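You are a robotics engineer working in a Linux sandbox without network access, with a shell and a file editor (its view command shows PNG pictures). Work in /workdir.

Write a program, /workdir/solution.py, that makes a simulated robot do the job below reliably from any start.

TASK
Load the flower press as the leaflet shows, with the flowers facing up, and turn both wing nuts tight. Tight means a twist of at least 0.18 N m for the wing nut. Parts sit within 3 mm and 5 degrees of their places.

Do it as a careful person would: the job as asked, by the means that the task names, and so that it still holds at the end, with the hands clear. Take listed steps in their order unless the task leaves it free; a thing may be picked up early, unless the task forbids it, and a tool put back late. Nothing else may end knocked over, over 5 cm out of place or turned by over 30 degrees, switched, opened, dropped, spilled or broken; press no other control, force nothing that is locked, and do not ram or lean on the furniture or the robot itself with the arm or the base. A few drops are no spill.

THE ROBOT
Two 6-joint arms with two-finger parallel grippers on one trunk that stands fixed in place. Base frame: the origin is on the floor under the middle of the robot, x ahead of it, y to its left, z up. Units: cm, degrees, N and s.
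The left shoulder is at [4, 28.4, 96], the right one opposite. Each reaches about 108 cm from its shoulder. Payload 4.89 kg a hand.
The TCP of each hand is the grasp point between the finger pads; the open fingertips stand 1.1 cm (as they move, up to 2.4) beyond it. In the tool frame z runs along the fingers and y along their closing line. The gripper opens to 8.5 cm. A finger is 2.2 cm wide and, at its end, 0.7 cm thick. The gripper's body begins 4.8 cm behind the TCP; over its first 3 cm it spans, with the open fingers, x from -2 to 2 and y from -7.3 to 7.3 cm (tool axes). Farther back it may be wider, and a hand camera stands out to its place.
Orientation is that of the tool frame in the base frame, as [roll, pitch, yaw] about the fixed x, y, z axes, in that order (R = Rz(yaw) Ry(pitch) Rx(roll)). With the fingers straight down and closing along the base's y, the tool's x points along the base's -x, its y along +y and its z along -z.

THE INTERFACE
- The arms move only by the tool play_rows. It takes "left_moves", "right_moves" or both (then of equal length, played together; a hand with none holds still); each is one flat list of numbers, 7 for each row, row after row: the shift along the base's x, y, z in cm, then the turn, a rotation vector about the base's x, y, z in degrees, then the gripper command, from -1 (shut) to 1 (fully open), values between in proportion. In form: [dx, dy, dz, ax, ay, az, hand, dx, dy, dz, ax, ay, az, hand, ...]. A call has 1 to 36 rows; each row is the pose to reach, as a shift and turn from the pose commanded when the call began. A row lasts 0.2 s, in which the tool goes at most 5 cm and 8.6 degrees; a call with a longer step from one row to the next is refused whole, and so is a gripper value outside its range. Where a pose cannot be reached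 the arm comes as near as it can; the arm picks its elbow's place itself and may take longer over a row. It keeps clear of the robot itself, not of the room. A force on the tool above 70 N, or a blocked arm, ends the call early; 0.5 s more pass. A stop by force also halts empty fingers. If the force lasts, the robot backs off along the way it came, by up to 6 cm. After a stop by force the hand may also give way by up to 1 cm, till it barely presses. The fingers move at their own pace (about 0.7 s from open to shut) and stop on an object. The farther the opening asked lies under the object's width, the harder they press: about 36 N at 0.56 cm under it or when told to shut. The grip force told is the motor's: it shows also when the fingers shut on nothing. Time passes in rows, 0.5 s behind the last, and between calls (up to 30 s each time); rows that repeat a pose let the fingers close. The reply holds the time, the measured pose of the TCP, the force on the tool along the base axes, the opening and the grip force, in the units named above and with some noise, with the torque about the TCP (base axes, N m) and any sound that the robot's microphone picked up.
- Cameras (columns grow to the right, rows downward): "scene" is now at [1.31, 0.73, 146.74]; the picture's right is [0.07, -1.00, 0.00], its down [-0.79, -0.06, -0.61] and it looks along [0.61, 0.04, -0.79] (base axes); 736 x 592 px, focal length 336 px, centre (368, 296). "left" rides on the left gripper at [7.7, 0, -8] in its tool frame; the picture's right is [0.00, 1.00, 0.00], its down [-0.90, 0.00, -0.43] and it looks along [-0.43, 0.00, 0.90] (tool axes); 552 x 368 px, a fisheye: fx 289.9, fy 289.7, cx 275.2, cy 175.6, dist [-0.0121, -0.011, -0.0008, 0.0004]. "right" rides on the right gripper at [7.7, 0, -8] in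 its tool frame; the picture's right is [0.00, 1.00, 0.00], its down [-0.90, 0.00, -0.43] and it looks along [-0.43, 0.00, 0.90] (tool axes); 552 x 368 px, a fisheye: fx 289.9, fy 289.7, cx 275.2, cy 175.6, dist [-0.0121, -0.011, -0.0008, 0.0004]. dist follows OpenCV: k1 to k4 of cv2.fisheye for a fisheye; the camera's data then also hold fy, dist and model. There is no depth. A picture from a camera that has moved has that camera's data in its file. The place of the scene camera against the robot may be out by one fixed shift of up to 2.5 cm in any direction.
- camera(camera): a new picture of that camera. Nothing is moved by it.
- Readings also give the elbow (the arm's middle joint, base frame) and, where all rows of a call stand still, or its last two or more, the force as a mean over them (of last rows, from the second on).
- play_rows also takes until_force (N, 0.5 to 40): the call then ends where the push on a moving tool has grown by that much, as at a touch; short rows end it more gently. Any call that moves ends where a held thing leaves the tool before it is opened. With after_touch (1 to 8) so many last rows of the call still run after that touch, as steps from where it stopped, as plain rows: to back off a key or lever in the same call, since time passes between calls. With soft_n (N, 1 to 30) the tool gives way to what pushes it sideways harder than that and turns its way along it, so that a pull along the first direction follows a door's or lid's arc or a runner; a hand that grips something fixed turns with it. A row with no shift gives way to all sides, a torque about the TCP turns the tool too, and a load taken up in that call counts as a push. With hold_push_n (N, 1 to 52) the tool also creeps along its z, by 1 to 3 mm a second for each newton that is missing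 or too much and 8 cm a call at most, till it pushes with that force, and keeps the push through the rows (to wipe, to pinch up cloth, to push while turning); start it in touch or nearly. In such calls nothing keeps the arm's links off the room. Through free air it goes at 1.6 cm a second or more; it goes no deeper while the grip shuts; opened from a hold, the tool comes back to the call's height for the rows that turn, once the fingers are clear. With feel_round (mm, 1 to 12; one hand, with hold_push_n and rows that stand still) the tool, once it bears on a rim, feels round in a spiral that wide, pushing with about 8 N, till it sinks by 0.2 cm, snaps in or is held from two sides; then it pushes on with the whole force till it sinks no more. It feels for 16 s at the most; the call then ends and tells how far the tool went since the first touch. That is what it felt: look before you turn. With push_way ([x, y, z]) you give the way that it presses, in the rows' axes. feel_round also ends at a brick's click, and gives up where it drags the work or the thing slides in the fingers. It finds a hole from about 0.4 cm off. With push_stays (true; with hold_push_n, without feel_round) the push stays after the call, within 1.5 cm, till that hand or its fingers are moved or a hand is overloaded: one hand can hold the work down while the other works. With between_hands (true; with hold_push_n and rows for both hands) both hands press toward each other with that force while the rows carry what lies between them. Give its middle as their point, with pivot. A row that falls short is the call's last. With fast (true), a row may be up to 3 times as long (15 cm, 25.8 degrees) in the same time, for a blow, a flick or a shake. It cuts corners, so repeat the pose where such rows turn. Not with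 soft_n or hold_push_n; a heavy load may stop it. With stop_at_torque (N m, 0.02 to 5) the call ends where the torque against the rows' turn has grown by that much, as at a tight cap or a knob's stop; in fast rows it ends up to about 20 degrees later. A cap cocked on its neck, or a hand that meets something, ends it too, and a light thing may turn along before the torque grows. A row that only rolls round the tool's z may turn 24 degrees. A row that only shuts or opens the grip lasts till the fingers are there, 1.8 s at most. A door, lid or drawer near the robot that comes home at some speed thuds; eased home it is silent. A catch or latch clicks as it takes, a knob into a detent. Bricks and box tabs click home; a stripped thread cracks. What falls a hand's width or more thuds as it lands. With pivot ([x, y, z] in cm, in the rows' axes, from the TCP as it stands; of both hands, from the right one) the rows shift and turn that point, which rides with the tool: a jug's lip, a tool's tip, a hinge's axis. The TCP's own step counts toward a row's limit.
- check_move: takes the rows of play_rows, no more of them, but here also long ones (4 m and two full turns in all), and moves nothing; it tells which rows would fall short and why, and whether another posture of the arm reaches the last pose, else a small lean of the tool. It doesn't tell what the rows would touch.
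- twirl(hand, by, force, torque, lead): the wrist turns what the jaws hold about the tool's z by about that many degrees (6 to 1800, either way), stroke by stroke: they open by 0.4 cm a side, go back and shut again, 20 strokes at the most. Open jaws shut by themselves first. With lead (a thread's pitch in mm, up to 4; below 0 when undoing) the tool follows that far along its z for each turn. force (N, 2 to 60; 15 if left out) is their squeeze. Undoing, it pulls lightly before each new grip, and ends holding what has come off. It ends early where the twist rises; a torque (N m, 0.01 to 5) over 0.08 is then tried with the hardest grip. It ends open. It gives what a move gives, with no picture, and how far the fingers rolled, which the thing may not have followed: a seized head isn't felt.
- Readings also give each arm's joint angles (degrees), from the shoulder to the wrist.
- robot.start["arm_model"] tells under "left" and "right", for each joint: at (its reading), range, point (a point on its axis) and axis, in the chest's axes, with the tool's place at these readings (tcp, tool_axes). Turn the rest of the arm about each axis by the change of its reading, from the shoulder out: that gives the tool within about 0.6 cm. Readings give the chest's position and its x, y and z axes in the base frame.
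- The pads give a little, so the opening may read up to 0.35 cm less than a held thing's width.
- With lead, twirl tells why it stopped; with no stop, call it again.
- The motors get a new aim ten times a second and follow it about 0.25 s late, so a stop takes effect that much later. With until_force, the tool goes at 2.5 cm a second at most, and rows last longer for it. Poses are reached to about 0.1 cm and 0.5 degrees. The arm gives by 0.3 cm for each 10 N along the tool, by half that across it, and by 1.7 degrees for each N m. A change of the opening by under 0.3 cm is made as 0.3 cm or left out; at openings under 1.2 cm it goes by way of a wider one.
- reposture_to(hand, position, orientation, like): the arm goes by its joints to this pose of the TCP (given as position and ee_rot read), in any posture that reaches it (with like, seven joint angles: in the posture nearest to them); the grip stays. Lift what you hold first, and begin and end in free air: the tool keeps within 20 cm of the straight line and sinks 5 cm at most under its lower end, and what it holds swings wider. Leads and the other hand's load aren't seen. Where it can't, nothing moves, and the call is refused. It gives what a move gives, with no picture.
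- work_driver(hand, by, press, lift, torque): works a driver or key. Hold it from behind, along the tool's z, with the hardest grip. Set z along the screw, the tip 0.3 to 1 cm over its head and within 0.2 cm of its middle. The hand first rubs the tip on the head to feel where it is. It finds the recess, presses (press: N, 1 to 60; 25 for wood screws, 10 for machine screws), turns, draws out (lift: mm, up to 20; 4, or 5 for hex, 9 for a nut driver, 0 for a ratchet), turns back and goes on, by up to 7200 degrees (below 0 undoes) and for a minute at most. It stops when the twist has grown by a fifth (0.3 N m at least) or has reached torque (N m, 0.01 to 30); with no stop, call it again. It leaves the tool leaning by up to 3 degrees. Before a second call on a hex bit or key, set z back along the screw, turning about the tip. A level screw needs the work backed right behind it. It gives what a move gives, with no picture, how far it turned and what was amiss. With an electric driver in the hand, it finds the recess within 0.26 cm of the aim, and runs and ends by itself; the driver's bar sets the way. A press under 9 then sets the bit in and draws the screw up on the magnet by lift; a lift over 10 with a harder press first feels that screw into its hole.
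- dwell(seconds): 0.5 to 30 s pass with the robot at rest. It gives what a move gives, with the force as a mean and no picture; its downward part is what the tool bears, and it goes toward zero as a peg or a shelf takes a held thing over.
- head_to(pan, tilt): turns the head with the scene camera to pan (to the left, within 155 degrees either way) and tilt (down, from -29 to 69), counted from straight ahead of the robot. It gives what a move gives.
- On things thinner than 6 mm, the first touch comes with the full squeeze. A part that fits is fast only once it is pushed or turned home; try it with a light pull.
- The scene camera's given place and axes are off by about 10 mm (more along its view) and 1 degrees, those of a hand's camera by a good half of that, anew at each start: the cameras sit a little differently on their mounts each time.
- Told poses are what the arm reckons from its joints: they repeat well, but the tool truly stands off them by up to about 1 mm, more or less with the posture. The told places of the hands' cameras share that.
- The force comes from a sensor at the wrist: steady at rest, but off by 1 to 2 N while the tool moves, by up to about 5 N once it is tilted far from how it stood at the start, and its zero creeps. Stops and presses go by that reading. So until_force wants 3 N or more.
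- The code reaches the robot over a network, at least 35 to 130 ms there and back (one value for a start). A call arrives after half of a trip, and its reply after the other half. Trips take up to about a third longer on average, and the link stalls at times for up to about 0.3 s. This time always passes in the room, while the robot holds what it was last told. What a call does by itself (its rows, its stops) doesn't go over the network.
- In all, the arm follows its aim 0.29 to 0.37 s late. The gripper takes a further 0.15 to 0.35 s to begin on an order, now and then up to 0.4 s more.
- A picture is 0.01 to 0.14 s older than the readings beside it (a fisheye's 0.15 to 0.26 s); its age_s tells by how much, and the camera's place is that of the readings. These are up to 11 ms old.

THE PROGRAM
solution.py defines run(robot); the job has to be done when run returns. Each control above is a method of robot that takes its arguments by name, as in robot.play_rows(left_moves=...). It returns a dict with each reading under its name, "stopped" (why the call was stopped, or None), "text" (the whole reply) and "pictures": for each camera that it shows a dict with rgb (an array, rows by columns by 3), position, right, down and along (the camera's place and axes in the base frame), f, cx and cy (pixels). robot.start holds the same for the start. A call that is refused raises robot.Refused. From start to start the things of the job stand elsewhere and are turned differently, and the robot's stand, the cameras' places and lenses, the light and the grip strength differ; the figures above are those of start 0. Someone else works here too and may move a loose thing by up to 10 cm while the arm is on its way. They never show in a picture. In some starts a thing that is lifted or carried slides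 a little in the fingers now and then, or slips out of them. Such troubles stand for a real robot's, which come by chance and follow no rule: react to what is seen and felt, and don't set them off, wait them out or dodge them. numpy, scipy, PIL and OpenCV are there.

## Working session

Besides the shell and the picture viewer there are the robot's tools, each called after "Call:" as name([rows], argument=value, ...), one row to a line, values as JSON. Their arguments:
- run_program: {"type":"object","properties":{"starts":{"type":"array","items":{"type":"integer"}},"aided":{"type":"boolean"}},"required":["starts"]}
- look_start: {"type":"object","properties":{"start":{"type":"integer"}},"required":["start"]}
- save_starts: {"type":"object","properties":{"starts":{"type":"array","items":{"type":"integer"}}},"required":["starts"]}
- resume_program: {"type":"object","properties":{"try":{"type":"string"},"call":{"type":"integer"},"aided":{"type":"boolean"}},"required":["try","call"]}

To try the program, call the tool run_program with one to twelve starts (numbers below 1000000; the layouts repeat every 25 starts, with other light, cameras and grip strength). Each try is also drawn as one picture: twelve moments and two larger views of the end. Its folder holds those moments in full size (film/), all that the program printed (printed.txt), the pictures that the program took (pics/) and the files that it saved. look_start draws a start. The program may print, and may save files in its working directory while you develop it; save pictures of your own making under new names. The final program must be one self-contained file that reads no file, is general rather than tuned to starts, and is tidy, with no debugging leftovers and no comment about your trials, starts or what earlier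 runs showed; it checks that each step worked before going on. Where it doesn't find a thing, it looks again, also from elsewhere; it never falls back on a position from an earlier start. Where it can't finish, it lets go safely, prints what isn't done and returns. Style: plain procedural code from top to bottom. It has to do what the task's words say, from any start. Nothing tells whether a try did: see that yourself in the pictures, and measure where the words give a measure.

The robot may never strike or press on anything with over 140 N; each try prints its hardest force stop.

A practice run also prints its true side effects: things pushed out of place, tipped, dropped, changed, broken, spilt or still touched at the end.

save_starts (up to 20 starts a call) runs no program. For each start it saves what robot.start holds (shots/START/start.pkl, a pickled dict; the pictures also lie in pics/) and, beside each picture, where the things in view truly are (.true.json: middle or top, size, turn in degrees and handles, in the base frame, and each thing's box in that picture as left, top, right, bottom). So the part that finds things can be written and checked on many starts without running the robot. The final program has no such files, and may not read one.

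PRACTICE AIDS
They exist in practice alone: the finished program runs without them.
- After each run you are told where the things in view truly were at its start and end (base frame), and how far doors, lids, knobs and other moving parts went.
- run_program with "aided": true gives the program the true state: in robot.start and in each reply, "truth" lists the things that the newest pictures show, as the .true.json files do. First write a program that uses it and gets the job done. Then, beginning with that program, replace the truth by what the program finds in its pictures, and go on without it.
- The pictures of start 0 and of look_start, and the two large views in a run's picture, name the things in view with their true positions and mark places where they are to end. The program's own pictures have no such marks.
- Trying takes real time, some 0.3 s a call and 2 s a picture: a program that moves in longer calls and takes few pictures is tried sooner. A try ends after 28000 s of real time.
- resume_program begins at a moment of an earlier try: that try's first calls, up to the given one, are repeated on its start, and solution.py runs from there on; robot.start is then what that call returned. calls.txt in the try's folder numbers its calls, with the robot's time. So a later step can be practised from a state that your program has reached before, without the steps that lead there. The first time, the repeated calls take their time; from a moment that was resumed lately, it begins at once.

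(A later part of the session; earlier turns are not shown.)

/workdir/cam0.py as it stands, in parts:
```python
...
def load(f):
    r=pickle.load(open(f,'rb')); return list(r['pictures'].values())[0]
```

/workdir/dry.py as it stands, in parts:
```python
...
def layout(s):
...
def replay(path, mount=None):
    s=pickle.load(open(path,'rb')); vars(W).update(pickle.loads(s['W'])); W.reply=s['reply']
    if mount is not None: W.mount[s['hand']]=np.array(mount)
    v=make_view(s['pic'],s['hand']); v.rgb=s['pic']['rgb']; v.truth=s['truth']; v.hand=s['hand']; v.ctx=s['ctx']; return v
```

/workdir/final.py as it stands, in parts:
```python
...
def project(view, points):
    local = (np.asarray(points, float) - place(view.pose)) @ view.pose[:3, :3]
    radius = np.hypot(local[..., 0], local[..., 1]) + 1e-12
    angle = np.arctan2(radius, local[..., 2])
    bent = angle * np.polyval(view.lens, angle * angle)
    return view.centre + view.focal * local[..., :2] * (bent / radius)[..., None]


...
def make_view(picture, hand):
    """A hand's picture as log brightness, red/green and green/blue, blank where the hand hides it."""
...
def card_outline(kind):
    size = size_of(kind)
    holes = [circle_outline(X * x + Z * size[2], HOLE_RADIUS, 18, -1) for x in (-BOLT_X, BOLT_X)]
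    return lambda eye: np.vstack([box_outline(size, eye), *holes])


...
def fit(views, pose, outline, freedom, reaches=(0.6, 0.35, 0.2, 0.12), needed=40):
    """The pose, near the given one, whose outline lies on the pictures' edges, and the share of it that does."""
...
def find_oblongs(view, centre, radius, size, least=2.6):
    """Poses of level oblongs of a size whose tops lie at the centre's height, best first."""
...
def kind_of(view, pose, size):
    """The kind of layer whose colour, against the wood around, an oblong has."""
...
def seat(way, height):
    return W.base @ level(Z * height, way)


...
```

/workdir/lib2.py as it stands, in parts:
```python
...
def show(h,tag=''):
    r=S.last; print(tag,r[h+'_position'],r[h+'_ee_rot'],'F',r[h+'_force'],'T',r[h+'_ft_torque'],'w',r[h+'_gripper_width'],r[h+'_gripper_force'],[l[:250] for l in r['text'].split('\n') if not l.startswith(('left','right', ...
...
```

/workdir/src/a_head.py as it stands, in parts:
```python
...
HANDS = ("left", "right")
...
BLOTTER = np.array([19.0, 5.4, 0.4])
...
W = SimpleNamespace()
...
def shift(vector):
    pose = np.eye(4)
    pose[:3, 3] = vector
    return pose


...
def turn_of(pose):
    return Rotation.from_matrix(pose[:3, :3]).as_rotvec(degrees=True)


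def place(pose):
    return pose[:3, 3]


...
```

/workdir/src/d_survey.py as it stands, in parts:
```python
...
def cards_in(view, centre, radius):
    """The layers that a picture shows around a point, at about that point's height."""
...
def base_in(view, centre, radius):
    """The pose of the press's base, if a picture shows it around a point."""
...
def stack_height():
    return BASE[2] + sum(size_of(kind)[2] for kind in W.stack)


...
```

```bash
cd /workdir; cut -c1-190 runs/026_start18/printed.txt | head -48
```

```text
[20 p7] find_kit [('plain', [49.0, -10.9, 75.3]), ('yellow', [57.4, -10.8, 75.3]), ('blue', [48.0, -65.2, 76.3]), ('plain', [56.5, -65.2, 76.5]), ('pink', [40.8, -11.3, 75.3]), ('plain', [32
[37 p15] calibrate left top 74.96 mount [-0.61, -0.65, -1.01, -0.38, -0.22, 0.23]
[56 p23] calibrate right top 75.02 mount [0.47, 0.26, 0.41, 0.28, 0.38, 0.17]
[58 p24] sight_card right pink True [39.89, -11.41, 76.01] y-90.07 t0.0 T[39.9, -11.5, 76.2] y-90.0 t0
[62 p24] take right w5.41 f28.0 tilt 0 q[26.0, 20.0, 0.0, 130.0, 150.0, 90.0, 116.0]
[65 p25] fit_base [49.01, -37.95, 74.91] y89.92 t0.0 q0.99 T[49.0, -38.0, 78.2] y-90.0 t0
[67 p26] fit_base [49.0, -37.98, 74.91] y89.99 t0.0 q0.96 T[49.0, -38.0, 78.2] y-90.0 t0
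[67 p26] card_in_hand [-0.92, -0.01, 1.7] d[-0.08, -0.01, -0.04] [0.0, 0.2, 0.1] world [55.22, -37.99, 84.06] y0.17 t0.0 T[55.2, -38.0, 84.3] y0.0 t0
[71 p27] card_in_hand [-1.02, 0.06, 1.68] d[0.09, 0.06, 0.02] [0.0, -0.2, -0.0] world [48.98, -37.88, 80.36] y89.74 t0.0 T[48.9, -37.9, 80.5] y90.0 t1
[76 p28] fit_base [49.04, -37.9, 74.85] y89.89 t0.0 q0.95 T[49.0, -38.0, 78.2] y-90.0 t0
[76 p28] load_layer pink -> True
[79 p29] sight_card right plain True [48.28, -11.42, 76.03] y-90.05 t0.0 T[48.3, -11.5, 76.2] y-90.0 t0
[83 p29] take right w5.41 f28.6 tilt 0 q[22.0, 26.0, 0.0, 119.0, 145.0, 90.0, 112.0]
[86 p30] fit_base [49.01, -37.97, 74.9] y89.92 t0.0 q0.95 T[49.0, -38.0, 78.2] y-90.0 t0
[86 p30] card_in_hand [-0.99, -0.03, 1.66] d[-0.01, -0.03, -0.0] [-0.0, 0.2, -0.2] world [55.37, -37.94, 84.08] y-0.35 t0.4 T[55.3, -37.9, 84.3] y0.0 t0
[90 p31] card_in_hand [-1.02, 0.01, 1.64] d[0.03, 0.03, 0.02] [0.0, 0.1, 0.0] world [49.02, -37.94, 80.36] y89.79 t0.2 T[49.0, -37.9, 80.5] y90.0 t0
[95 p32] fit_base [49.05, -37.93, 74.87] y89.89 t0.0 q0.99 T[49.0, -38.0, 78.2] y-90.0 t0
[95 p32] load_layer plain -> True
[98 p33] sight_card right blue True [48.26, -64.52, 76.02] y-90.08 t0.0 T[48.3, -64.5, 76.2] y-90.0 t0
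[102 p33] take right w5.41 f28.6 tilt 0 q[-43.0, 21.0, 0.0, 128.0, 149.0, 90.0, 47.0]
[105 p34] fit_base [48.99, -37.96, 74.89] y89.92 t0.0 q0.98 T[49.0, -38.0, 78.2] y-90.0 t0
[105 p34] card_in_hand [-0.93, -0.01, 1.66] d[-0.07, -0.01, -0.0] [0.0, -0.1, 0.2] world [55.28, -38.01, 84.17] y-0.06 t0.1 T[55.3, -38.0, 84.4] y0.0 t0
[110 p35] card_in_hand [-1.01, 0.05, 1.59] d[0.08, 0.06, 0.07] [0.0, 0.1, -0.1] world [48.95, -37.89, 80.33] y90.07 t0.1 T[48.9, -37.9, 80.5] y90.0 t1
[115 p36] fit_base [49.03, -37.96, 74.88] y89.91 t0.0 q0.96 T[49.0, -38.0, 78.2] y-90.0 t0
[115 p36] load_layer blue -> True
[120 p38] search_card plain [56.69, -64.5, 76.03] y89.82 t0.7
[120 p38] sight_card right plain True [56.69, -64.5, 76.03] y89.82 t0.7 T[56.7, -64.5, 76.3] y-90.0 t0
[127 p38] take right w5.41 f28.6 tilt 1 q[-38.0, 29.0, 0.0, 114.0, 143.0, 91.0, -128.0]
[130 p39] fit_base [49.02, -37.95, 74.9] y89.94 t0.0 q0.98 T[49.0, -38.0, 78.2] y-90.0 t0
[130 p39] card_in_hand [-0.98, 0.0, 1.63] d[-0.02, 0.0, 0.03] [-0.0, -0.5, 0.1] world [55.3, -38.0, 84.15] y-0.03 t0.6 T[55.3, -38.0, 84.3] y-180.0 t1
[135 p40] card_in_hand [-1.04, 0.01, 1.62] d[0.06, 0.01, 0.01] [-0.0, 0.0, -0.0] world [48.97, -37.92, 80.34] y90.13 t0.2 T[48.9, -37.9, 80.5] y-90.0 t1
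[140 p41] fit_base [49.06, -37.97, 74.93] y89.90 t0.0 q0.98 T[49.0, -38.0, 78.2] y-90.0 t0
[140 p41] load_layer plain -> True
[143 p42] sight_card right yellow True [56.67, -11.43, 76.08] y-90.06 t0.0 T[56.7, -11.5, 76.3] y-90.0 t0
[147 p42] take right w5.41 f28.1 tilt 0 q[19.0, 32.0, 0.0, 107.0, 140.0, 90.0, 109.0]
[150 p43] fit_base [49.0, -37.97, 74.91] y89.89 t0.0 q0.98 T[49.0, -38.0, 78.2] y-90.0 t0
[150 p43] card_in_hand [-0.93, -0.02, 1.69] d[-0.07, -0.02, -0.03] [0.0, 0.2, -0.0] world [55.32, -38.04, 84.18] y0.09 t0.1 T[55.3, -38.0, 84.4] y0.0 t0
[154 p44] card_in_hand [-1.04, 0.05, 1.65] d[0.11, 0.07, 0.04] [0.0, -0.2, 0.1] world [48.96, -37.87, 80.37] y90.05 t0.4 T[48.9, -37.9, 80.5] y90.0 t0
[159 p45] fit_base [49.04, -37.96, 74.89] y89.91 t0.0 q0.99 T[49.0, -38.0, 78.2] y-90.0 t0
[159 p45] load_layer yellow -> True
[162 p46] sight_card right plain True [31.47, -11.39, 75.97] y-90.08 t0.0 T[31.5, -11.5, 76.2] y-90.0 t0
[167 p46] take right w5.41 f28.3 tilt 0 q[32.0, 15.0, 0.0, 139.0, 154.0, 90.0, 122.0]
[170 p47] fit_base [48.99, -37.94, 74.89] y89.93 t0.0 q1.00 T[49.0, -38.0, 78.2] y-90.0 t0
[170 p47] card_in_hand [-0.95, -0.01, 1.74] d[-0.05, -0.01, -0.09] [0.0, 0.2, 0.0] world [55.31, -37.99, 84.05] y-0.19 t0.3 T[55.3, -38.0, 84.2] y0.0 t0
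[175 p48] card_in_hand [-1.06, 0.03, 1.71] d[0.11, 0.04, 0.03] [0.0, -0.0, 0.0] world [48.97, -37.86, 80.27] y90.02 t0.1 T[48.9, -37.9, 80.4] y90.0 t0
[180 p49] fit_base [49.02, -37.93, 74.9] y89.93 t0.0 q1.00 T[49.0, -37.9, 78.2] y-90.0 t0
[180 p49] load_layer plain -> True
[182 p50] sight_card right plate True [39.92, -64.57, 75.97] y-90.12 t0.0 T[39.9, -64.5, 76.6] y-90.0 t0
```

```bash
cd /workdir; cat > show.py <<'E'
import sys,pickle,cv2,numpy as np
# show.py run cols scale n...
run,cols,sc=sys.argv[1],int(sys.argv[2]),float(sys.argv[3]); ims=[]
import glob
d=glob.glob(f'runs/{run}*')[0]
for n in sys.argv[4:]:
    s=pickle.load(open(f'{d}/p{int(n):03d}.pkl','rb')); im=s['pic']['rgb'][...,::-1].copy()
    im=cv2.resize(im,None,fx=sc,fy=sc,interpolation=cv2.INTER_CUBIC if sc>1 else cv2.INTER_AREA)
    cv2.putText(im,f"{n} {s['hand']} {'/'.join(s['ctx'][-2:])}",(4,14),0,0.45,(0,255,0),1); ims.append(im)
while len(ims)%cols: ims.append(np.zeros_like(ims[0]))
cv2.imwrite('m.png',np.vstack([np.hstack(ims[i:i+cols]) for i in range(0,len(ims),cols)]))
E
python show.py 026 3 1 48 49 50 51 52 53
```

```text
(no output)
```

View /workdir/m.png

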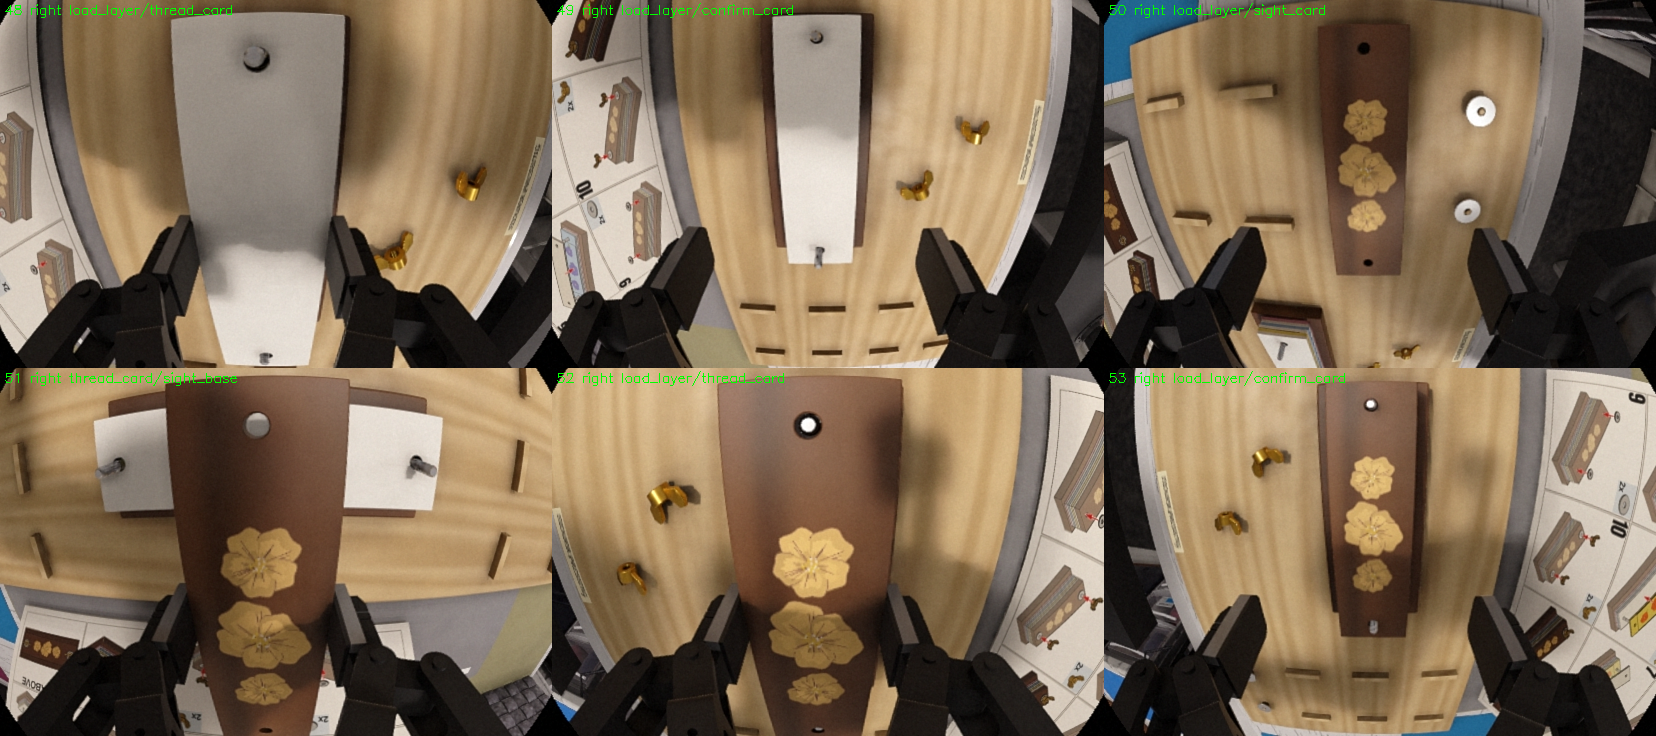

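```bash
cd /workdir; cat > t_a.py <<'E'
exec(open('dry.py').read())
layout(18)
for n,k in ((28,'pink'),(32,'plain'),(36,'blue'),(41,'plain'),(45,'yellow'),(49,'plain'),(53,'plate')):
    view=replay(f'runs/026_start18/p{n:03d}.pkl')
    g=seat(0,stack_height())
    pose, share = fit([view], g, card_outline(k), (1, 1, 0.5, 0.5, 2, 3))
    off=inv(g)@pose; print(n,k,round(share,2),place(off).round(2),turn_of(off).round(1))
    pose, share = fit([view], g, card_outline(k), (1, 1, 0.5, 0.5, 2, 3),(0.25,0.2,0.12))
    off=inv(g)@pose; print('    ',round(share,2),place(off).round(2),turn_of(off).round(1))
for n in range(1,8):
    view=replay(f'runs/026_start18/p{n:03d}.pkl'); c=np.array([42,-31,76.4])
    b=base_in(view,c,45)
    print(n,view.hand,[(x.kind,place(x.pose).round(0)[:2].tolist()) for x in cards_in(view,c,45)], None if b is None else place(b).round(1), len(W.cards), W.base is not None)
view=replay(f'runs/026_start18/p037.pkl')
card=[c for c in W.cards if c.kind=='plain' and c.pose[1,3]<-50][0]
pose, share = fit([view], card.pose, card_outline(card.kind), (2, 2, 0.5, 0.5, 2, 5), (1.0, 0.6, 0.3, 0.15)); print(share,place(pose),place(card.pose),kind_of(view,pose,BLOTTER))
E
python t_a.py; python show.py 026 3 1 1 2 3 4 37 38
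```

```text
28 pink 0.95 [0.11 0.03 0.15] [0.1 0.4 0.1]
     0.95 [0.11 0.03 0.15] [0.1 0.4 0.1]
32 plain 0.95 [0.07 0.07 0.19] [ 0.2  0.5 -0.1]
     0.94 [0.08 0.07 0.18] [ 0.2  0.5 -0.1]
36 blue 0.94 [0.07 0.05 0.2 ] [ 0.1  0.4 -0.1]
     0.95 [0.07 0.05 0.19] [ 0.   0.5 -0.1]
41 plain 0.96 [0.01 0.01 0.26] [-0.1  0.9  0.1]
     0.96 [0.01 0.01 0.26] [-0.1  0.9  0.1]
45 yellow 0.94 [0.07 0.01 0.15] [-0.1  0.3  0. ]
     0.93 [0.07 0.01 0.15] [-0.1  0.3  0. ]
49 plain 0.94 [0.08 0.05 0.17] [-0.1  0.6  0.1]
     0.95 [0.08 0.05 0.17] [-0.1  0.6  0.1]
53 plate 0.73 [-0.07  0.14  0.7 ] [-0.3 -5.   0.5]
     0.87 [-0.03  0.06 -0.14] [-0.2  0.6 -0.3]
1 left [('plain', [49.0, -11.0]), ('pink', [41.0, -11.0]), ('yellow', [58.0, -11.0]), ('plain', [32.0, -11.0])] None 4 True
2 right [('blue', [48.0, -65.0]), ('plain', [57.0, -65.0]), ('yellow', [57.0, -12.0]), ('pink', [40.0, -12.0]), ('plain', [48.0, -12.0]), ('plain', [31.0, -12.0])] [ 48.8 -38.8  75.3] 6 True
3 left [('plain', [58.0, -64.0]), ('yellow', [57.0, -11.0]), ('plate', [42.0, -62.0]), ('blue', [49.0, -63.0]), ('plain', [49.0, -11.0])] [ 49.9 -38.3  73.4] 6 True
4 right [('plain', [56.0, -66.0]), ('plain', [48.0, -12.0]), ('blue', [48.0, -65.0]), ('yellow', [57.0, -12.0]), ('pink', [40.0, -12.0]), ('plate', [39.0, -66.0])] [ 48.7 -38.7  75.2] 7 True
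5 right [('pink', [40.0, -12.0]), ('plain', [31.0, -12.0]), ('blue', [48.0, -66.0]), ('plain', [48.0, -12.0]), ('plate', [40.0, -66.0])] [ 49.  -38.7  75.3] 8 True
6 left [('plain', [57.0, -62.0]), ('plain', [49.0, -11.0]), ('pink', [41.0, -11.0]), ('plain', [32.0, -11.0])] [ 50.6 -38.1  73.2] 8 True
7 right [('blue', [48.0, -65.0]), ('plain', [57.0, -65.0]), ('plate', [40.0, -65.0]), ('plain', [48.0, -12.0]), ('pink', [40.0, -12.0]), ('plain', [31.0, -12.0])] [ 49.  -38.5  74.9] 8 True
0.8055555555555556 [ 56.68306529 -64.50437239  76.50653388] [ 56.47898332 -65.21715148  75.99357993] plain
```

View /workdir/m.png

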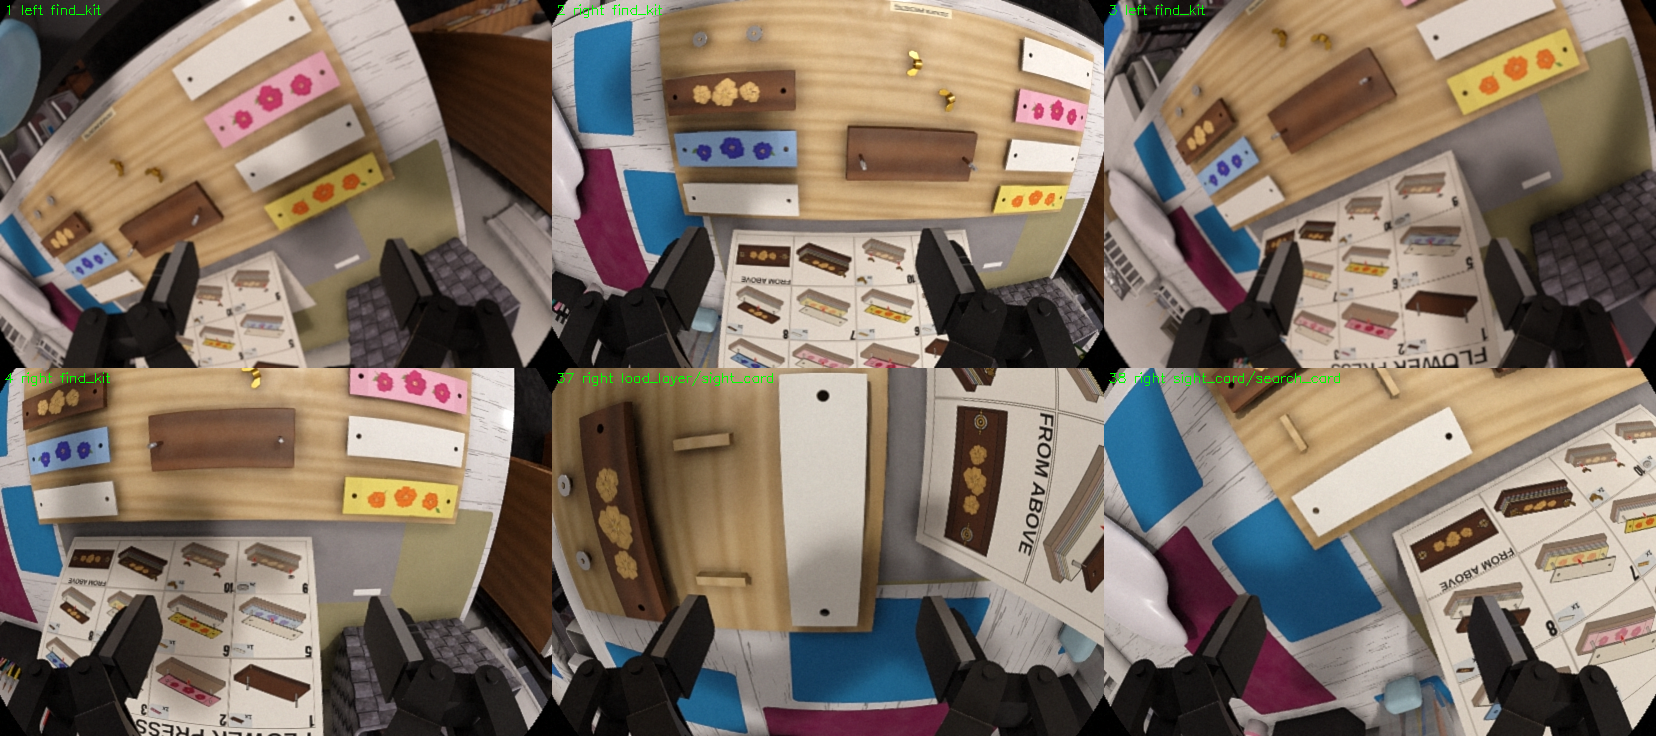

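```bash
cd /workdir; cat > t_a.py <<'E'
exec(open('dry.py').read())
layout(18)
import glob
for n in (2,4,5,7):
    view=replay(f'runs/026_start18/p{n:03d}.pkl'); c=np.array([42,-31,76.4])
    for pose in find_oblongs(view,c,45,BLOTTER):
        k=kind_of(view,pose,BLOTTER)
        if k=='plate':
            for p0 in (pose, shift(-Z*0.4)@pose):
              p,sh=fit([view],p0,card_outline(k),(2,2,.8,2,2,5),needed=100); print(n,place(pose).round(1),place(p).round(1),turn_of(inv(pose)@p).round(1),round(sh,2))
E
python t_a.py
```

```text
2 [ 68.7 -57.2  76. ] [ 67.4 -57.1  77.4] [ 3.5  2.9 -4.3] 0.42
2 [ 68.7 -57.2  76. ] [ 67.5 -57.   77.1] [ 5.1  1.7 -2.8] 0.38
2 [ 68.7 -46.9  76. ] [ 69.9 -46.9  74.8] [-0.  -0.5  2.1] 0.33
2 [ 68.7 -46.9  76. ] [ 68.9 -47.   75.3] [ 0.5 -0.4  2.8] 0.38
2 [ 68.7 -52.7  76. ] [ 69.8 -52.6  75.2] [ 0.9  0.4 -0.6] 0.28
2 [ 68.7 -52.7  76. ] [ 68.2 -52.5  75.9] [ 1.6 -0.6 -0.9] 0.29
2 [ 68.1 -67.2  76. ] [ 68.1 -67.2  76. ] [ 0.  0. -0.] 0.0
2 [ 68.1 -67.2  76. ] [ 68.1 -67.2  75.6] [ 0.  0. -0.] 0.0
2 [ 39.5 -66.5  76. ] [ 39.8 -66.8  75.2] [-0.5 -3.2  0.4] 0.74
2 [ 39.5 -66.5  76. ] [ 39.8 -66.9  75.1] [-0.6 -2.9  0.4] 0.73
2 [ 72.2 -48.9  76. ] [ 73.1 -48.8  75.2] [ 0.2  2.2 -4. ] 0.51
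2 [ 72.2 -48.9  76. ] [ 73.3 -48.7  74.9] [ 1.   1.5 -2.2] 0.51
4 [ 39.8 -67.   76. ] [ 39.4 -66.3  75.5] [-0.1 -1.2 -0.1] 0.93
4 [ 39.8 -67.   76. ] [ 39.4 -66.4  75.4] [-0.2 -1.1 -0.1] 0.93
4 [ 72.9 -50.3  76. ] [ 72.6 -50.1  76.4] [ 1.4  1.6 -3.4] 0.4
4 [ 72.9 -50.3  76. ] [ 73.  -50.5  75.8] [ 0.3  0.9 -3. ] 0.53
4 [ 39.8 -73.2  76. ] [ 39.7 -72.9  76.4] [-0.4 -2.9 -0.7] 0.51
4 [ 39.8 -73.2  76. ] [ 39.6 -73.1  75.9] [-0.2 -1.  -0.1] 0.52
5 [ 39.8 -67.   76. ] [ 39.9 -66.1  75.9] [-0.7 -1.6  0.3] 0.93
5 [ 39.8 -67.   76. ] [ 39.9 -66.2  75.8] [-0.7 -1.4  0.3] 0.93
5 [ 39.8 -73.2  76. ] [ 39.9 -72.8  75.6] [-1.8 -3.5  1.1] 0.63
5 [ 39.8 -73.2  76. ] [ 40.  -72.4  75.6] [-2.1 -1.5  0.5] 0.62
5 [ 48.3 -39.9  76. ] [ 48.8 -40.   75. ] [-0.4 -1.8  1.5] 0.48
5 [ 48.3 -39.9  76. ] [ 48.8 -40.1  74.8] [-0.3 -1.4  1.1] 0.53
7 [ 39.5 -65.2  76. ] [ 39.7 -65.3  76.2] [ 0.2  0.1 -0.1] 0.99
7 [ 39.5 -65.2  76. ] [ 39.7 -65.3  76.2] [ 0.2  0.2 -0.1] 0.99
7 [ 69.1 -55.7  76. ] [ 69.2 -55.9  75.8] [ 1.6 -0.7  4.5] 0.52
7 [ 69.1 -55.7  76. ] [ 69.2 -55.9  75.6] [ 2.1 -1.9  3.6] 0.42
7 [ 70.9 -45.6  76. ] [ 70.9 -45.6  76. ] [0. 0. 0.] 0.0
7 [ 70.9 -45.6  76. ] [ 70.9 -45.6  75.6] [0. 0. 0.] 0.0
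```

```bash
cd /workdir; grep -n "def " runs/017_start18/solution.py | tail -12; awk '/^def upright/,0' runs/017_start18/solution.py | head -70; echo ------; tail -60 runs/017_start18/solution.py | head -70; cut -c1-220 runs/017_start18/printed.txt | head -40
```

```text
43:def down(yaw,tilt=0): return turn(UP,yaw)*turn([0,1,0],-tilt)*FLIP
44:def pose(h): return np.array(S.last[h+'_position'],float),Rot.from_euler('xyz',S.last[h+'_ee_rot'],degrees=True)
45:def tip(w): return 1.1+0.935*(np.sqrt(5.715**2-(w/2-0.49)**2)-4.30)
46:def split(R):
50:def line(h,a,b,step=4.0,astep=8.0):
56:def play(h,P,w=None,extra=1,**kw):
70:def move(h,p=None,R=None,w=None,step=4.0,astep=8.0,**kw):
75:def at(h,pt,R,local,**kw): return move(h,np.array(pt)-R.apply(local),R,**kw)
76:def show(h,tag=''):
78:def snap(h,name,*names):
85:def check(h,P):
90:def run(robot):
------
        r=S.last=S.robot.play_rows(**{h+'_moves':rows},**kw); S.cmd[h]=Q[-1]
        short=[l for l in r['text'].split('\n') if 'out of reach' in l]
        if r['stopped'] or short or 'hold_push_n' in kw: S.cmd[h]=pose(h)
        if short: raise Exception(short[0])
        if r['stopped']: print('STOP',r['stopped'][:90]); break
    return r
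def move(h,p=None,R=None,w=None,step=4.0,astep=8.0,**kw):
    p=S.cmd[h][0] if p is None else np.array(p,float); R=S.cmd[h][1] if R is None else R
    P=line(h,S.cmd[h],(p,R),step,astep)
    if P is None: raise Exception(f'no way {h} {p} {R.as_euler("xyz",degrees=True)} {joints(h,p,R)}')
    return play(h,P,w,**kw)
def at(h,pt,R,local,**kw): return move(h,np.array(pt)-R.apply(local),R,**kw)
def show(h,tag=''):
    r=S.last; print(tag,r[h+'_position'],r[h+'_ee_rot'],'F',r[h+'_force'],'T',r[h+'_ft_torque'],'w',r[h+'_gripper_width'],r[h+'_gripper_force'],[l[:250] for l in r['text'].split('\n') if not l.startswith(('left','right','chest','head','clock','stopped in','stops so'))])
def snap(h,name,*names):
    r=S.robot.camera(camera=h); r['read']={k:v for k,v in S.last.items() if k not in('pictures','truth')}
    pickle.dump(r,open(name+'.pkl','wb'))
    cv2.imwrite(name+'.png',r['pictures'][h]['rgb'][:,:,::-1])
    for t in r.get('truth',[]):
        if any(n in t['name'] for n in names): print('   T',t['name'],t['centre'],t['yaw'],t['tilt'])
    return r
def check(h,P):
    p0,R0=S.cmd[h]
    rows=[float(x) for p,R in P for x in (*(p-p0),*(R*R0.inv()).as_rotvec(degrees=True),0)]
    return S.robot.check_move(**{h+'_moves':rows})
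AZ=75
def run(robot):
    init(robot); h='right'
    for k,(n,yaw,spot,al) in enumerate([([35.58,-39.1],-2,[36,-24],25),([40.3,-33.7],28,[36,-34],20)]):
        a=np.radians(yaw); ro=np.radians(19)
        u=np.array([np.cos(a)*np.cos(ro),np.sin(a)*np.cos(ro),np.sin(ro)]); hh=np.array([np.sin(a),-np.cos(a),0]); nn=np.cross(u,hh); sg=np.sign(nn[2]); nn*=sg
        o=np.array([*n,75.05+0.72])-0.94*hh
        t=0.447*u+0.894*hh; c=0.894*u-0.447*hh
        R=Rot.from_matrix(np.array([t,np.cross(-nn,t),-nn]).T)
        tp=o+t*(1.25+1.1)+c*0.615-nn*0.4
        L=[0,0,tip(1.0)]
        if al:
            piv=o+t*1.25+c*0.615; T=turn(np.cross(nn,t),al); R=T*R; tp=piv+T.apply(t*0.9-nn*0.35)
        if 0: R=R*turn(UP,180); print('flip')
        print(joints(h,tp,R))
        at(h,[*tp[:2],95],R,L,w=2.0)
        at(h,tp-R.apply(UP)*2,R,L); snap(h,f'n{k}0')
        at(h,tp,R,L,step=0.3,until_force=3); show(h,'low'); snap(h,f'n{k}1')
        move(h,w=0.6,extra=3); show(h,'grip'); snap(h,f'n{k}2','nut')
        p0=S.cmd[h][0]; oin=R.inv().apply(o-p0); N=R.inv().apply([u,hh,nn])
        move(h,p0+[0,0,10],R); show(h,'lift'); snap(h,f'n{k}3','nut')
        if S.last[h+'_gripper_force']<5: continue
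        b=np.radians(AZ); d=np.array([np.cos(b),np.sin(b),0]); z=np.array([0,0,1.]); ta=np.radians(22)
        n2=d*np.cos(ta)+z*np.sin(ta); h2=z*np.cos(ta)-d*np.sin(ta); u2=np.cross(h2,n2)*sg
        R2=Rot.from_matrix(np.array([u2,h2,n2]).T@N)
        rim=oin-0.72*N[2]
        r=check(h,line(h,S.cmd[h],(np.array([*spot,87])-R2.apply(rim),R2))[::3]); print(r)
        at(h,[*spot,87],R2,rim)
        at(h,[*spot,80],R2,rim); print(S.last[h+'_joint angles']); snap(h,f'n{k}4','nut')
        at(h,[*spot,76],R2,rim,step=1,until_force=4)
        at(h,[*spot,75.15],R2,rim,step=0.15,until_force=3); show(h,'set'); snap(h,f'n{k}5','nut'); snap('scene',f's{k}')
        move(h,w=2.0,extra=3); snap(h,f'n{k}6','nut')
        move(h,S.cmd[h][0]-R2.apply(UP)*2.5+[0,0,0.7],step=1); snap(h,f'n{k}7','nut')
        move(h,S.cmd[h][0]+[0,0,10])
        move(h,[*spot,86],down(-90)); snap(h,f'n{k}8','nut')
[ -41.27580553   10.34448294  157.94216288  159.05866072   68.51382758
 -161.3343778 ]
STOP stopped in row 8 (right hand): the force on the tool changed by as much as was asked; the 
low [36.8, -40.65, 77.95] [-162.5, 15.3, -59.1] F [0.5, 0.7, 1.4] T [-0.16, 0.1, 0.05] w 2.04 0.1 []
grip [36.79, -40.64, 77.95] [-162.5, 15.3, -59.1] F [0.5, 0.5, 1.1] T [-0.1, 0.09, 0.04] w 0.95 19.1 []
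   T wing nut [35.5, -39.0, 75.7] -4.0 89
   T wing nut [40.3, -33.7, 75.7] 28.0 90
lift [36.72, -40.6, 87.99] [-162.5, 15.3, -59.1] F [0.9, 0.6, -0.1] T [-0.08, 0.13, 0.04] w 0.95 19.4 []
   T wing nut [35.5, -39.0, 85.7] -4.0 89
   T wing nut [40.3, -33.7, 75.7] 28.0 90
{'stopped': None, 'text': 'every row is in reach', 'every row is in reach': '', 'truth': [{'name': 'press base', 'centre': [49.0, -38.0, 78.2], 'size': [19.8, 8.0, 6.3], 'yaw': -90.0, 'tilt': 0, 'foot_top_z': [75.0, 81.3
[25.0, 23.5, 0.0, 113.3, 96.3, 114.5, -60.8]
   T wing nut [36.0, -23.8, 81.1] -15.0 21
   T wing nut [40.3, -33.7, 75.7] 28.0 90
set [38.14, -23.24, 78.29] [149.1, -36.3, -74.7] F [0.9, -0.8, 0.5] T [0.18, 0.02, -0.14] w 0.95 18.9 []
   T wing nut [36.0, -23.8, 76.3] -15.0 21
   T wing nut [40.3, -33.7, 75.7] 28.0 90
   T wing nut [36.1, -23.5, 75.9] -11.0 0
   T wing nut [40.3, -33.7, 75.7] 28.0 90
   T wing nut [36.1, -23.5, 75.9] -11.0 0
   T wing nut [40.3, -33.7, 75.7] 28.0 90
   T wing nut [36.1, -23.5, 75.9] -11.0 0
   T wing nut [40.3, -33.7, 75.7] 28.0 90
[ -21.64016756   15.36849625  146.50276683  154.06469795   71.27524055
 -170.47848516]
STOP stopped in row 8 (right hand): the force on the tool changed by as much as was asked; the 
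low [41.85, -34.3, 77.94] [-162.7, 10.7, -30.8] F [1.4, 0.8, 0.5] T [-0.14, 0.19, 0.08] w 1.96 0.1 []
grip [41.85, -34.29, 77.94] [-162.7, 10.7, -30.8] F [1.3, 0.4, 0.6] T [-0.07, 0.21, 0.07] w 1.0 18.3 []
   T wing nut [36.1, -23.5, 75.9] -11.0 0
   T wing nut [40.1, -33.6, 75.8] 22.0 90
lift [41.81, -34.27, 87.97] [-162.7, 10.7, -30.8] F [0.4, 0.0, -0.2] T [-0.01, 0.06, 0.02] w 1.0 18.0 []
   T wing nut [36.1, -23.5, 75.9] -11.0 0
   T wing nut [40.1, -33.6, 85.7] 22.0 90
{'stopped': None, 'text': 'every row is in reach', 'every row is in reach': '', 'truth': [{'name': 'press base', 'centre': [49.0, -38.0, 78.2], 'size': [19.8, 8.0, 6.3], 'yaw': -90.0, 'tilt': 0, 'foot_top_z': [75.0, 81.3
[16.2, 20.0, 0.0, 122.9, 103.6, 124.7, -67.2]
   T wing nut [36.1, -23.5, 75.9] -11.0 0
   T wing nut [36.0, -33.7, 81.0] -16.0 20
set [37.97, -33.03, 78.1] [146.9, -40.6, -71.3] F [0.2, -0.4, -0.4] T [0.05, 0.0, -0.08] w 1.0 18.5 []
   T wing nut [36.1, -23.5, 75.9] -11.0 0
   T wing nut [35.9, -33.6, 76.2] -16.0 20
```

```bash
cd /workdir; for r in 018 019 023; do echo == $r; awk '/^def run/,0' runs/${r}_start18/solution.py | head -60; done
```

```text
== 018
def run(robot):
    init(robot); h='right'
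    for k,(n,yaw,b) in enumerate([([36.1,-23.5],-11,[49,-30]),([36.2,-33.3],-16,[49,-46])]):
        R=down(yaw); L=[0,0,tip(1.4)]
        at(h,[*n,84],R,L,w=3.0); snap(h,f'a{k}0')
        at(h,[*n,77.5],R,L); at(h,[*n,75.3],R,L,step=0.3,until_force=3)
        move(h,w=1.1,extra=3); show(h,'grip'); snap(h,f'a{k}1','nut')
        at(h,[*n,85],R,L); R=down(100)
        at(h,[*b,85],R,L); at(h,[*b,82],R,L); snap(h,f'a{k}2','nut'); show(h,'over')
        at(h,[*b,80.7],R,L,step=0.1,until_force=3); show(h,'touch'); snap(h,f'a{k}3','nut')
        for s in range(3 if k==0 else 1):
            p,R=S.cmd[h]
            for j in range(2):
                p,R1=S.cmd[h]
                play(h,[(p,turn(UP,-a)*R1) for a in np.arange(15,91,15)],hold_push_n=4); show(h,'turned')
            snap(h,f'a{k}4{s}','nut','base')
            if s==0:
                move(h,S.cmd[h][0]+[0,0,0.3],step=0.1,until_force=5); show(h,'pull'); snap(h,f'a{k}5','nut','base')
                move(h,S.cmd[h][0]-[0,0,0.3],step=0.1,until_force=7); show(h,'back')
            if k==1: break
            move(h,w=4.8,extra=3); p,R1=S.cmd[h]
            play(h,[(p,turn(UP,a)*R1) for a in np.arange(20,181,20)]); snap(h,f'a{k}6{s}','nut')
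            move(h,w=1.1,extra=3); show(h,'regrip')
        move(h,w=4.8,extra=3); p,R1=S.cmd[h]
        play(h,[(p,turn(UP,a)*R1) for a in np.arange(15,91,15)]); snap(h,f'a{k}7','nut')
        for i in range(2):
            S.last=robot.twirl(hand=h,by=1800,force=15,torque=0.3,lead=1.0); S.cmd[h]=pose(h); S.w[h]=S.last[h+'_gripper_width']; show(h,'twirl'); snap(h,f'a{k}8{i}','nut','base')
        move(h,S.cmd[h][0]+[0,0,6],w=4.8)
== 019
def run(robot):
    init(robot); h='right'
    for k,(n,yaw,b) in enumerate([([36.1,-23.5],-11,[49,-30])]):
        R=down(yaw-22.5); L=[0,0,tip(1.4)]
        at(h,[*n,84],R,L,w=3.0); snap(h,f'a{k}0')
        at(h,[*n,77.5],R,L); at(h,[*n,75.3],R,L,step=0.3,until_force=3)
        move(h,w=1.1,extra=3); show(h,'grip'); snap(h,f'a{k}1','nut')
        at(h,[*n,85],R,L); R=down(100)
        at(h,[*b,85],R,L); at(h,[*b,82],R,L); snap(h,f'a{k}2','nut'); show(h,'over')
        at(h,[*b,80.7],R,L,step=0.1,until_force=3); show(h,'touch'); snap(h,f'a{k}3','nut')
        for s in range(16):
            p,R1=S.cmd[h]
            r=play(h,[(p-UP*a/3600,turn(UP,-a)*R1) for a in np.arange(15,181,15)],stop_at_torque=0.1,extra=2); show(h,'turned'); tr(h,'nut','base')
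            if r['stopped']: break
            move(h,w=4.8,extra=3); p,R1=S.cmd[h]
            play(h,[(p,turn(UP,a)*R1) for a in np.arange(20,181,20)])
            move(h,w=1.1,extra=3)
        snap(h,f'a{k}4','nut','base')
== 023
def run(robot):
    init(robot); h='right'
    for k,(n,yaw,b) in enumerate([([36.1,-23.5],-11,[49.05,-30]),([36.2,-33.3],-16,[49.05,-46])]):
        R=down(yaw-22.5); L=[0,0,tip(1.4)]
        at(h,[*n,84],R,L,w=3.0)
        at(h,[*n,77.5],R,L); at(h,[*n,75.3],R,L,step=0.3,until_force=3)
        move(h,w=0,extra=3)
        at(h,[*n,85],R,L); R=down(90)
        at(h,[*b,85],R,L)
        for j,o in enumerate((0.45,0.3,0.22,0.15) if k==0 else (0.45,0.3)):
            c=b+o*np.eye(2)[k]
            at(h,[*c,82],R,L)
            at(h,[*c,81.0],R,L,step=0.1,until_force=4); tr(h,f'touch {o}','nut','base')
            move(h,hold_push_n=6,extra=5); tr(h,'   push','nut','base'); snap(h,f'a{k}{j}')
        if k==1:
            move(h,hold_push_n=6,feel_round=4,extra=5); tr(h,'   feel','nut','base'); snap(h,f'a{k}f')
        p,R1=S.cmd[h]
        play(h,[(p,turn(UP,-a)*R1) for a in np.arange(15,181,15)],hold_push_n=5); tr(h,'turned','nut','base'); snap(h,f'a{k}t')
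        move(h,S.cmd[h][0]+[0,0,0.7],step=0.1,until_force=6,extra=4); tr(h,'pull','nut','base'); snap(h,f'a{k}u')
        move(h,S.cmd[h][0]-[0,0,0.6],step=0.1,until_force=6); tr(h,'back','nut','base')
        move(h,w=4.8,extra=3)
        move(h,S.cmd[h][0]+[0,0,4]); snap(h,f'a{k}v'); tr(h,'end','nut','base')
```

```bash
cd /workdir; cat > t_a.py <<'E'
exec(open('dry.py').read())
ims=[]
for s in range(30):
    th,B,cards,base=layout(s); st=W.robot.start; best=[]
    for h in HANDS:
        v=make_view(st['pictures'][h],h)
        for t in th:
            if t['name']=='wing nut':
                px=project(v,t['centre']); d=norm(np.array(t['centre'])-place(v.pose))
                if 30<px[0]<520 and 30<px[1]<338 and np.isfinite(v.tint[int(px[1]),int(px[0]),0]): best.append((d,h,px,v))
    if not best: continue
    d,h,px,v=min(best,key=lambda b:b[0]); x,y=px.astype(int)
    rgb=st['pictures'][h]['rgb'][y-30:y+30,x-30:x+30,::-1]; t=v.tint[y-30:y+30,x-30:x+30]; t=t-np.nanmedian(t,(0,1))
    g=np.dstack([np.clip(128+np.nan_to_num(t[...,2])*160,0,255)]*3).astype(np.uint8)
    im=cv2.resize(np.hstack([rgb,g]),None,fx=2.6,fy=2.6,interpolation=cv2.INTER_CUBIC); cv2.putText(im,f'{s} {d:.0f}',(2,12),0,.45,(0,255,0)); ims.append(im)
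while len(ims)%5: ims.append(ims[0]*0)
cv2.imwrite('m.png',np.vstack([np.hstack(ims[i:i+5]) for i in range(0,len(ims),5)]))
ims=[]
for n in (27,28,31,32,35,36,48,49,52,53):
    v=replay(f'runs/026_start18/p{n:03d}.pkl')
    for t in v.truth:
        if t['name']=='wing nut':
            x,y=project(v,t['centre']).astype(int)
            if 40<x<510 and 40<y<328:
                rgb=v.rgb[y-40:y+40,x-40:x+40,::-1]; t=v.tint[y-40:y+40,x-40:x+40]; t=t-np.nanmedian(t,(0,1))
                g=[np.dstack([np.clip(128+np.nan_to_num(t[...,k])*160,0,255)]*3).astype(np.uint8) for k in (0,2)]
                ims.append(cv2.resize(np.hstack([rgb]+g),None,fx=2.2,fy=2.2,interpolation=cv2.INTER_CUBIC))
ims=ims[:15]
while len(ims)%3: ims.append(ims[0]*0)
cv2.imwrite('m2.png',np.vstack([np.hstack(ims[i:i+3]) for i in range(0,len(ims),3)]))
E
python t_a.py
```

```text
(no output)
```

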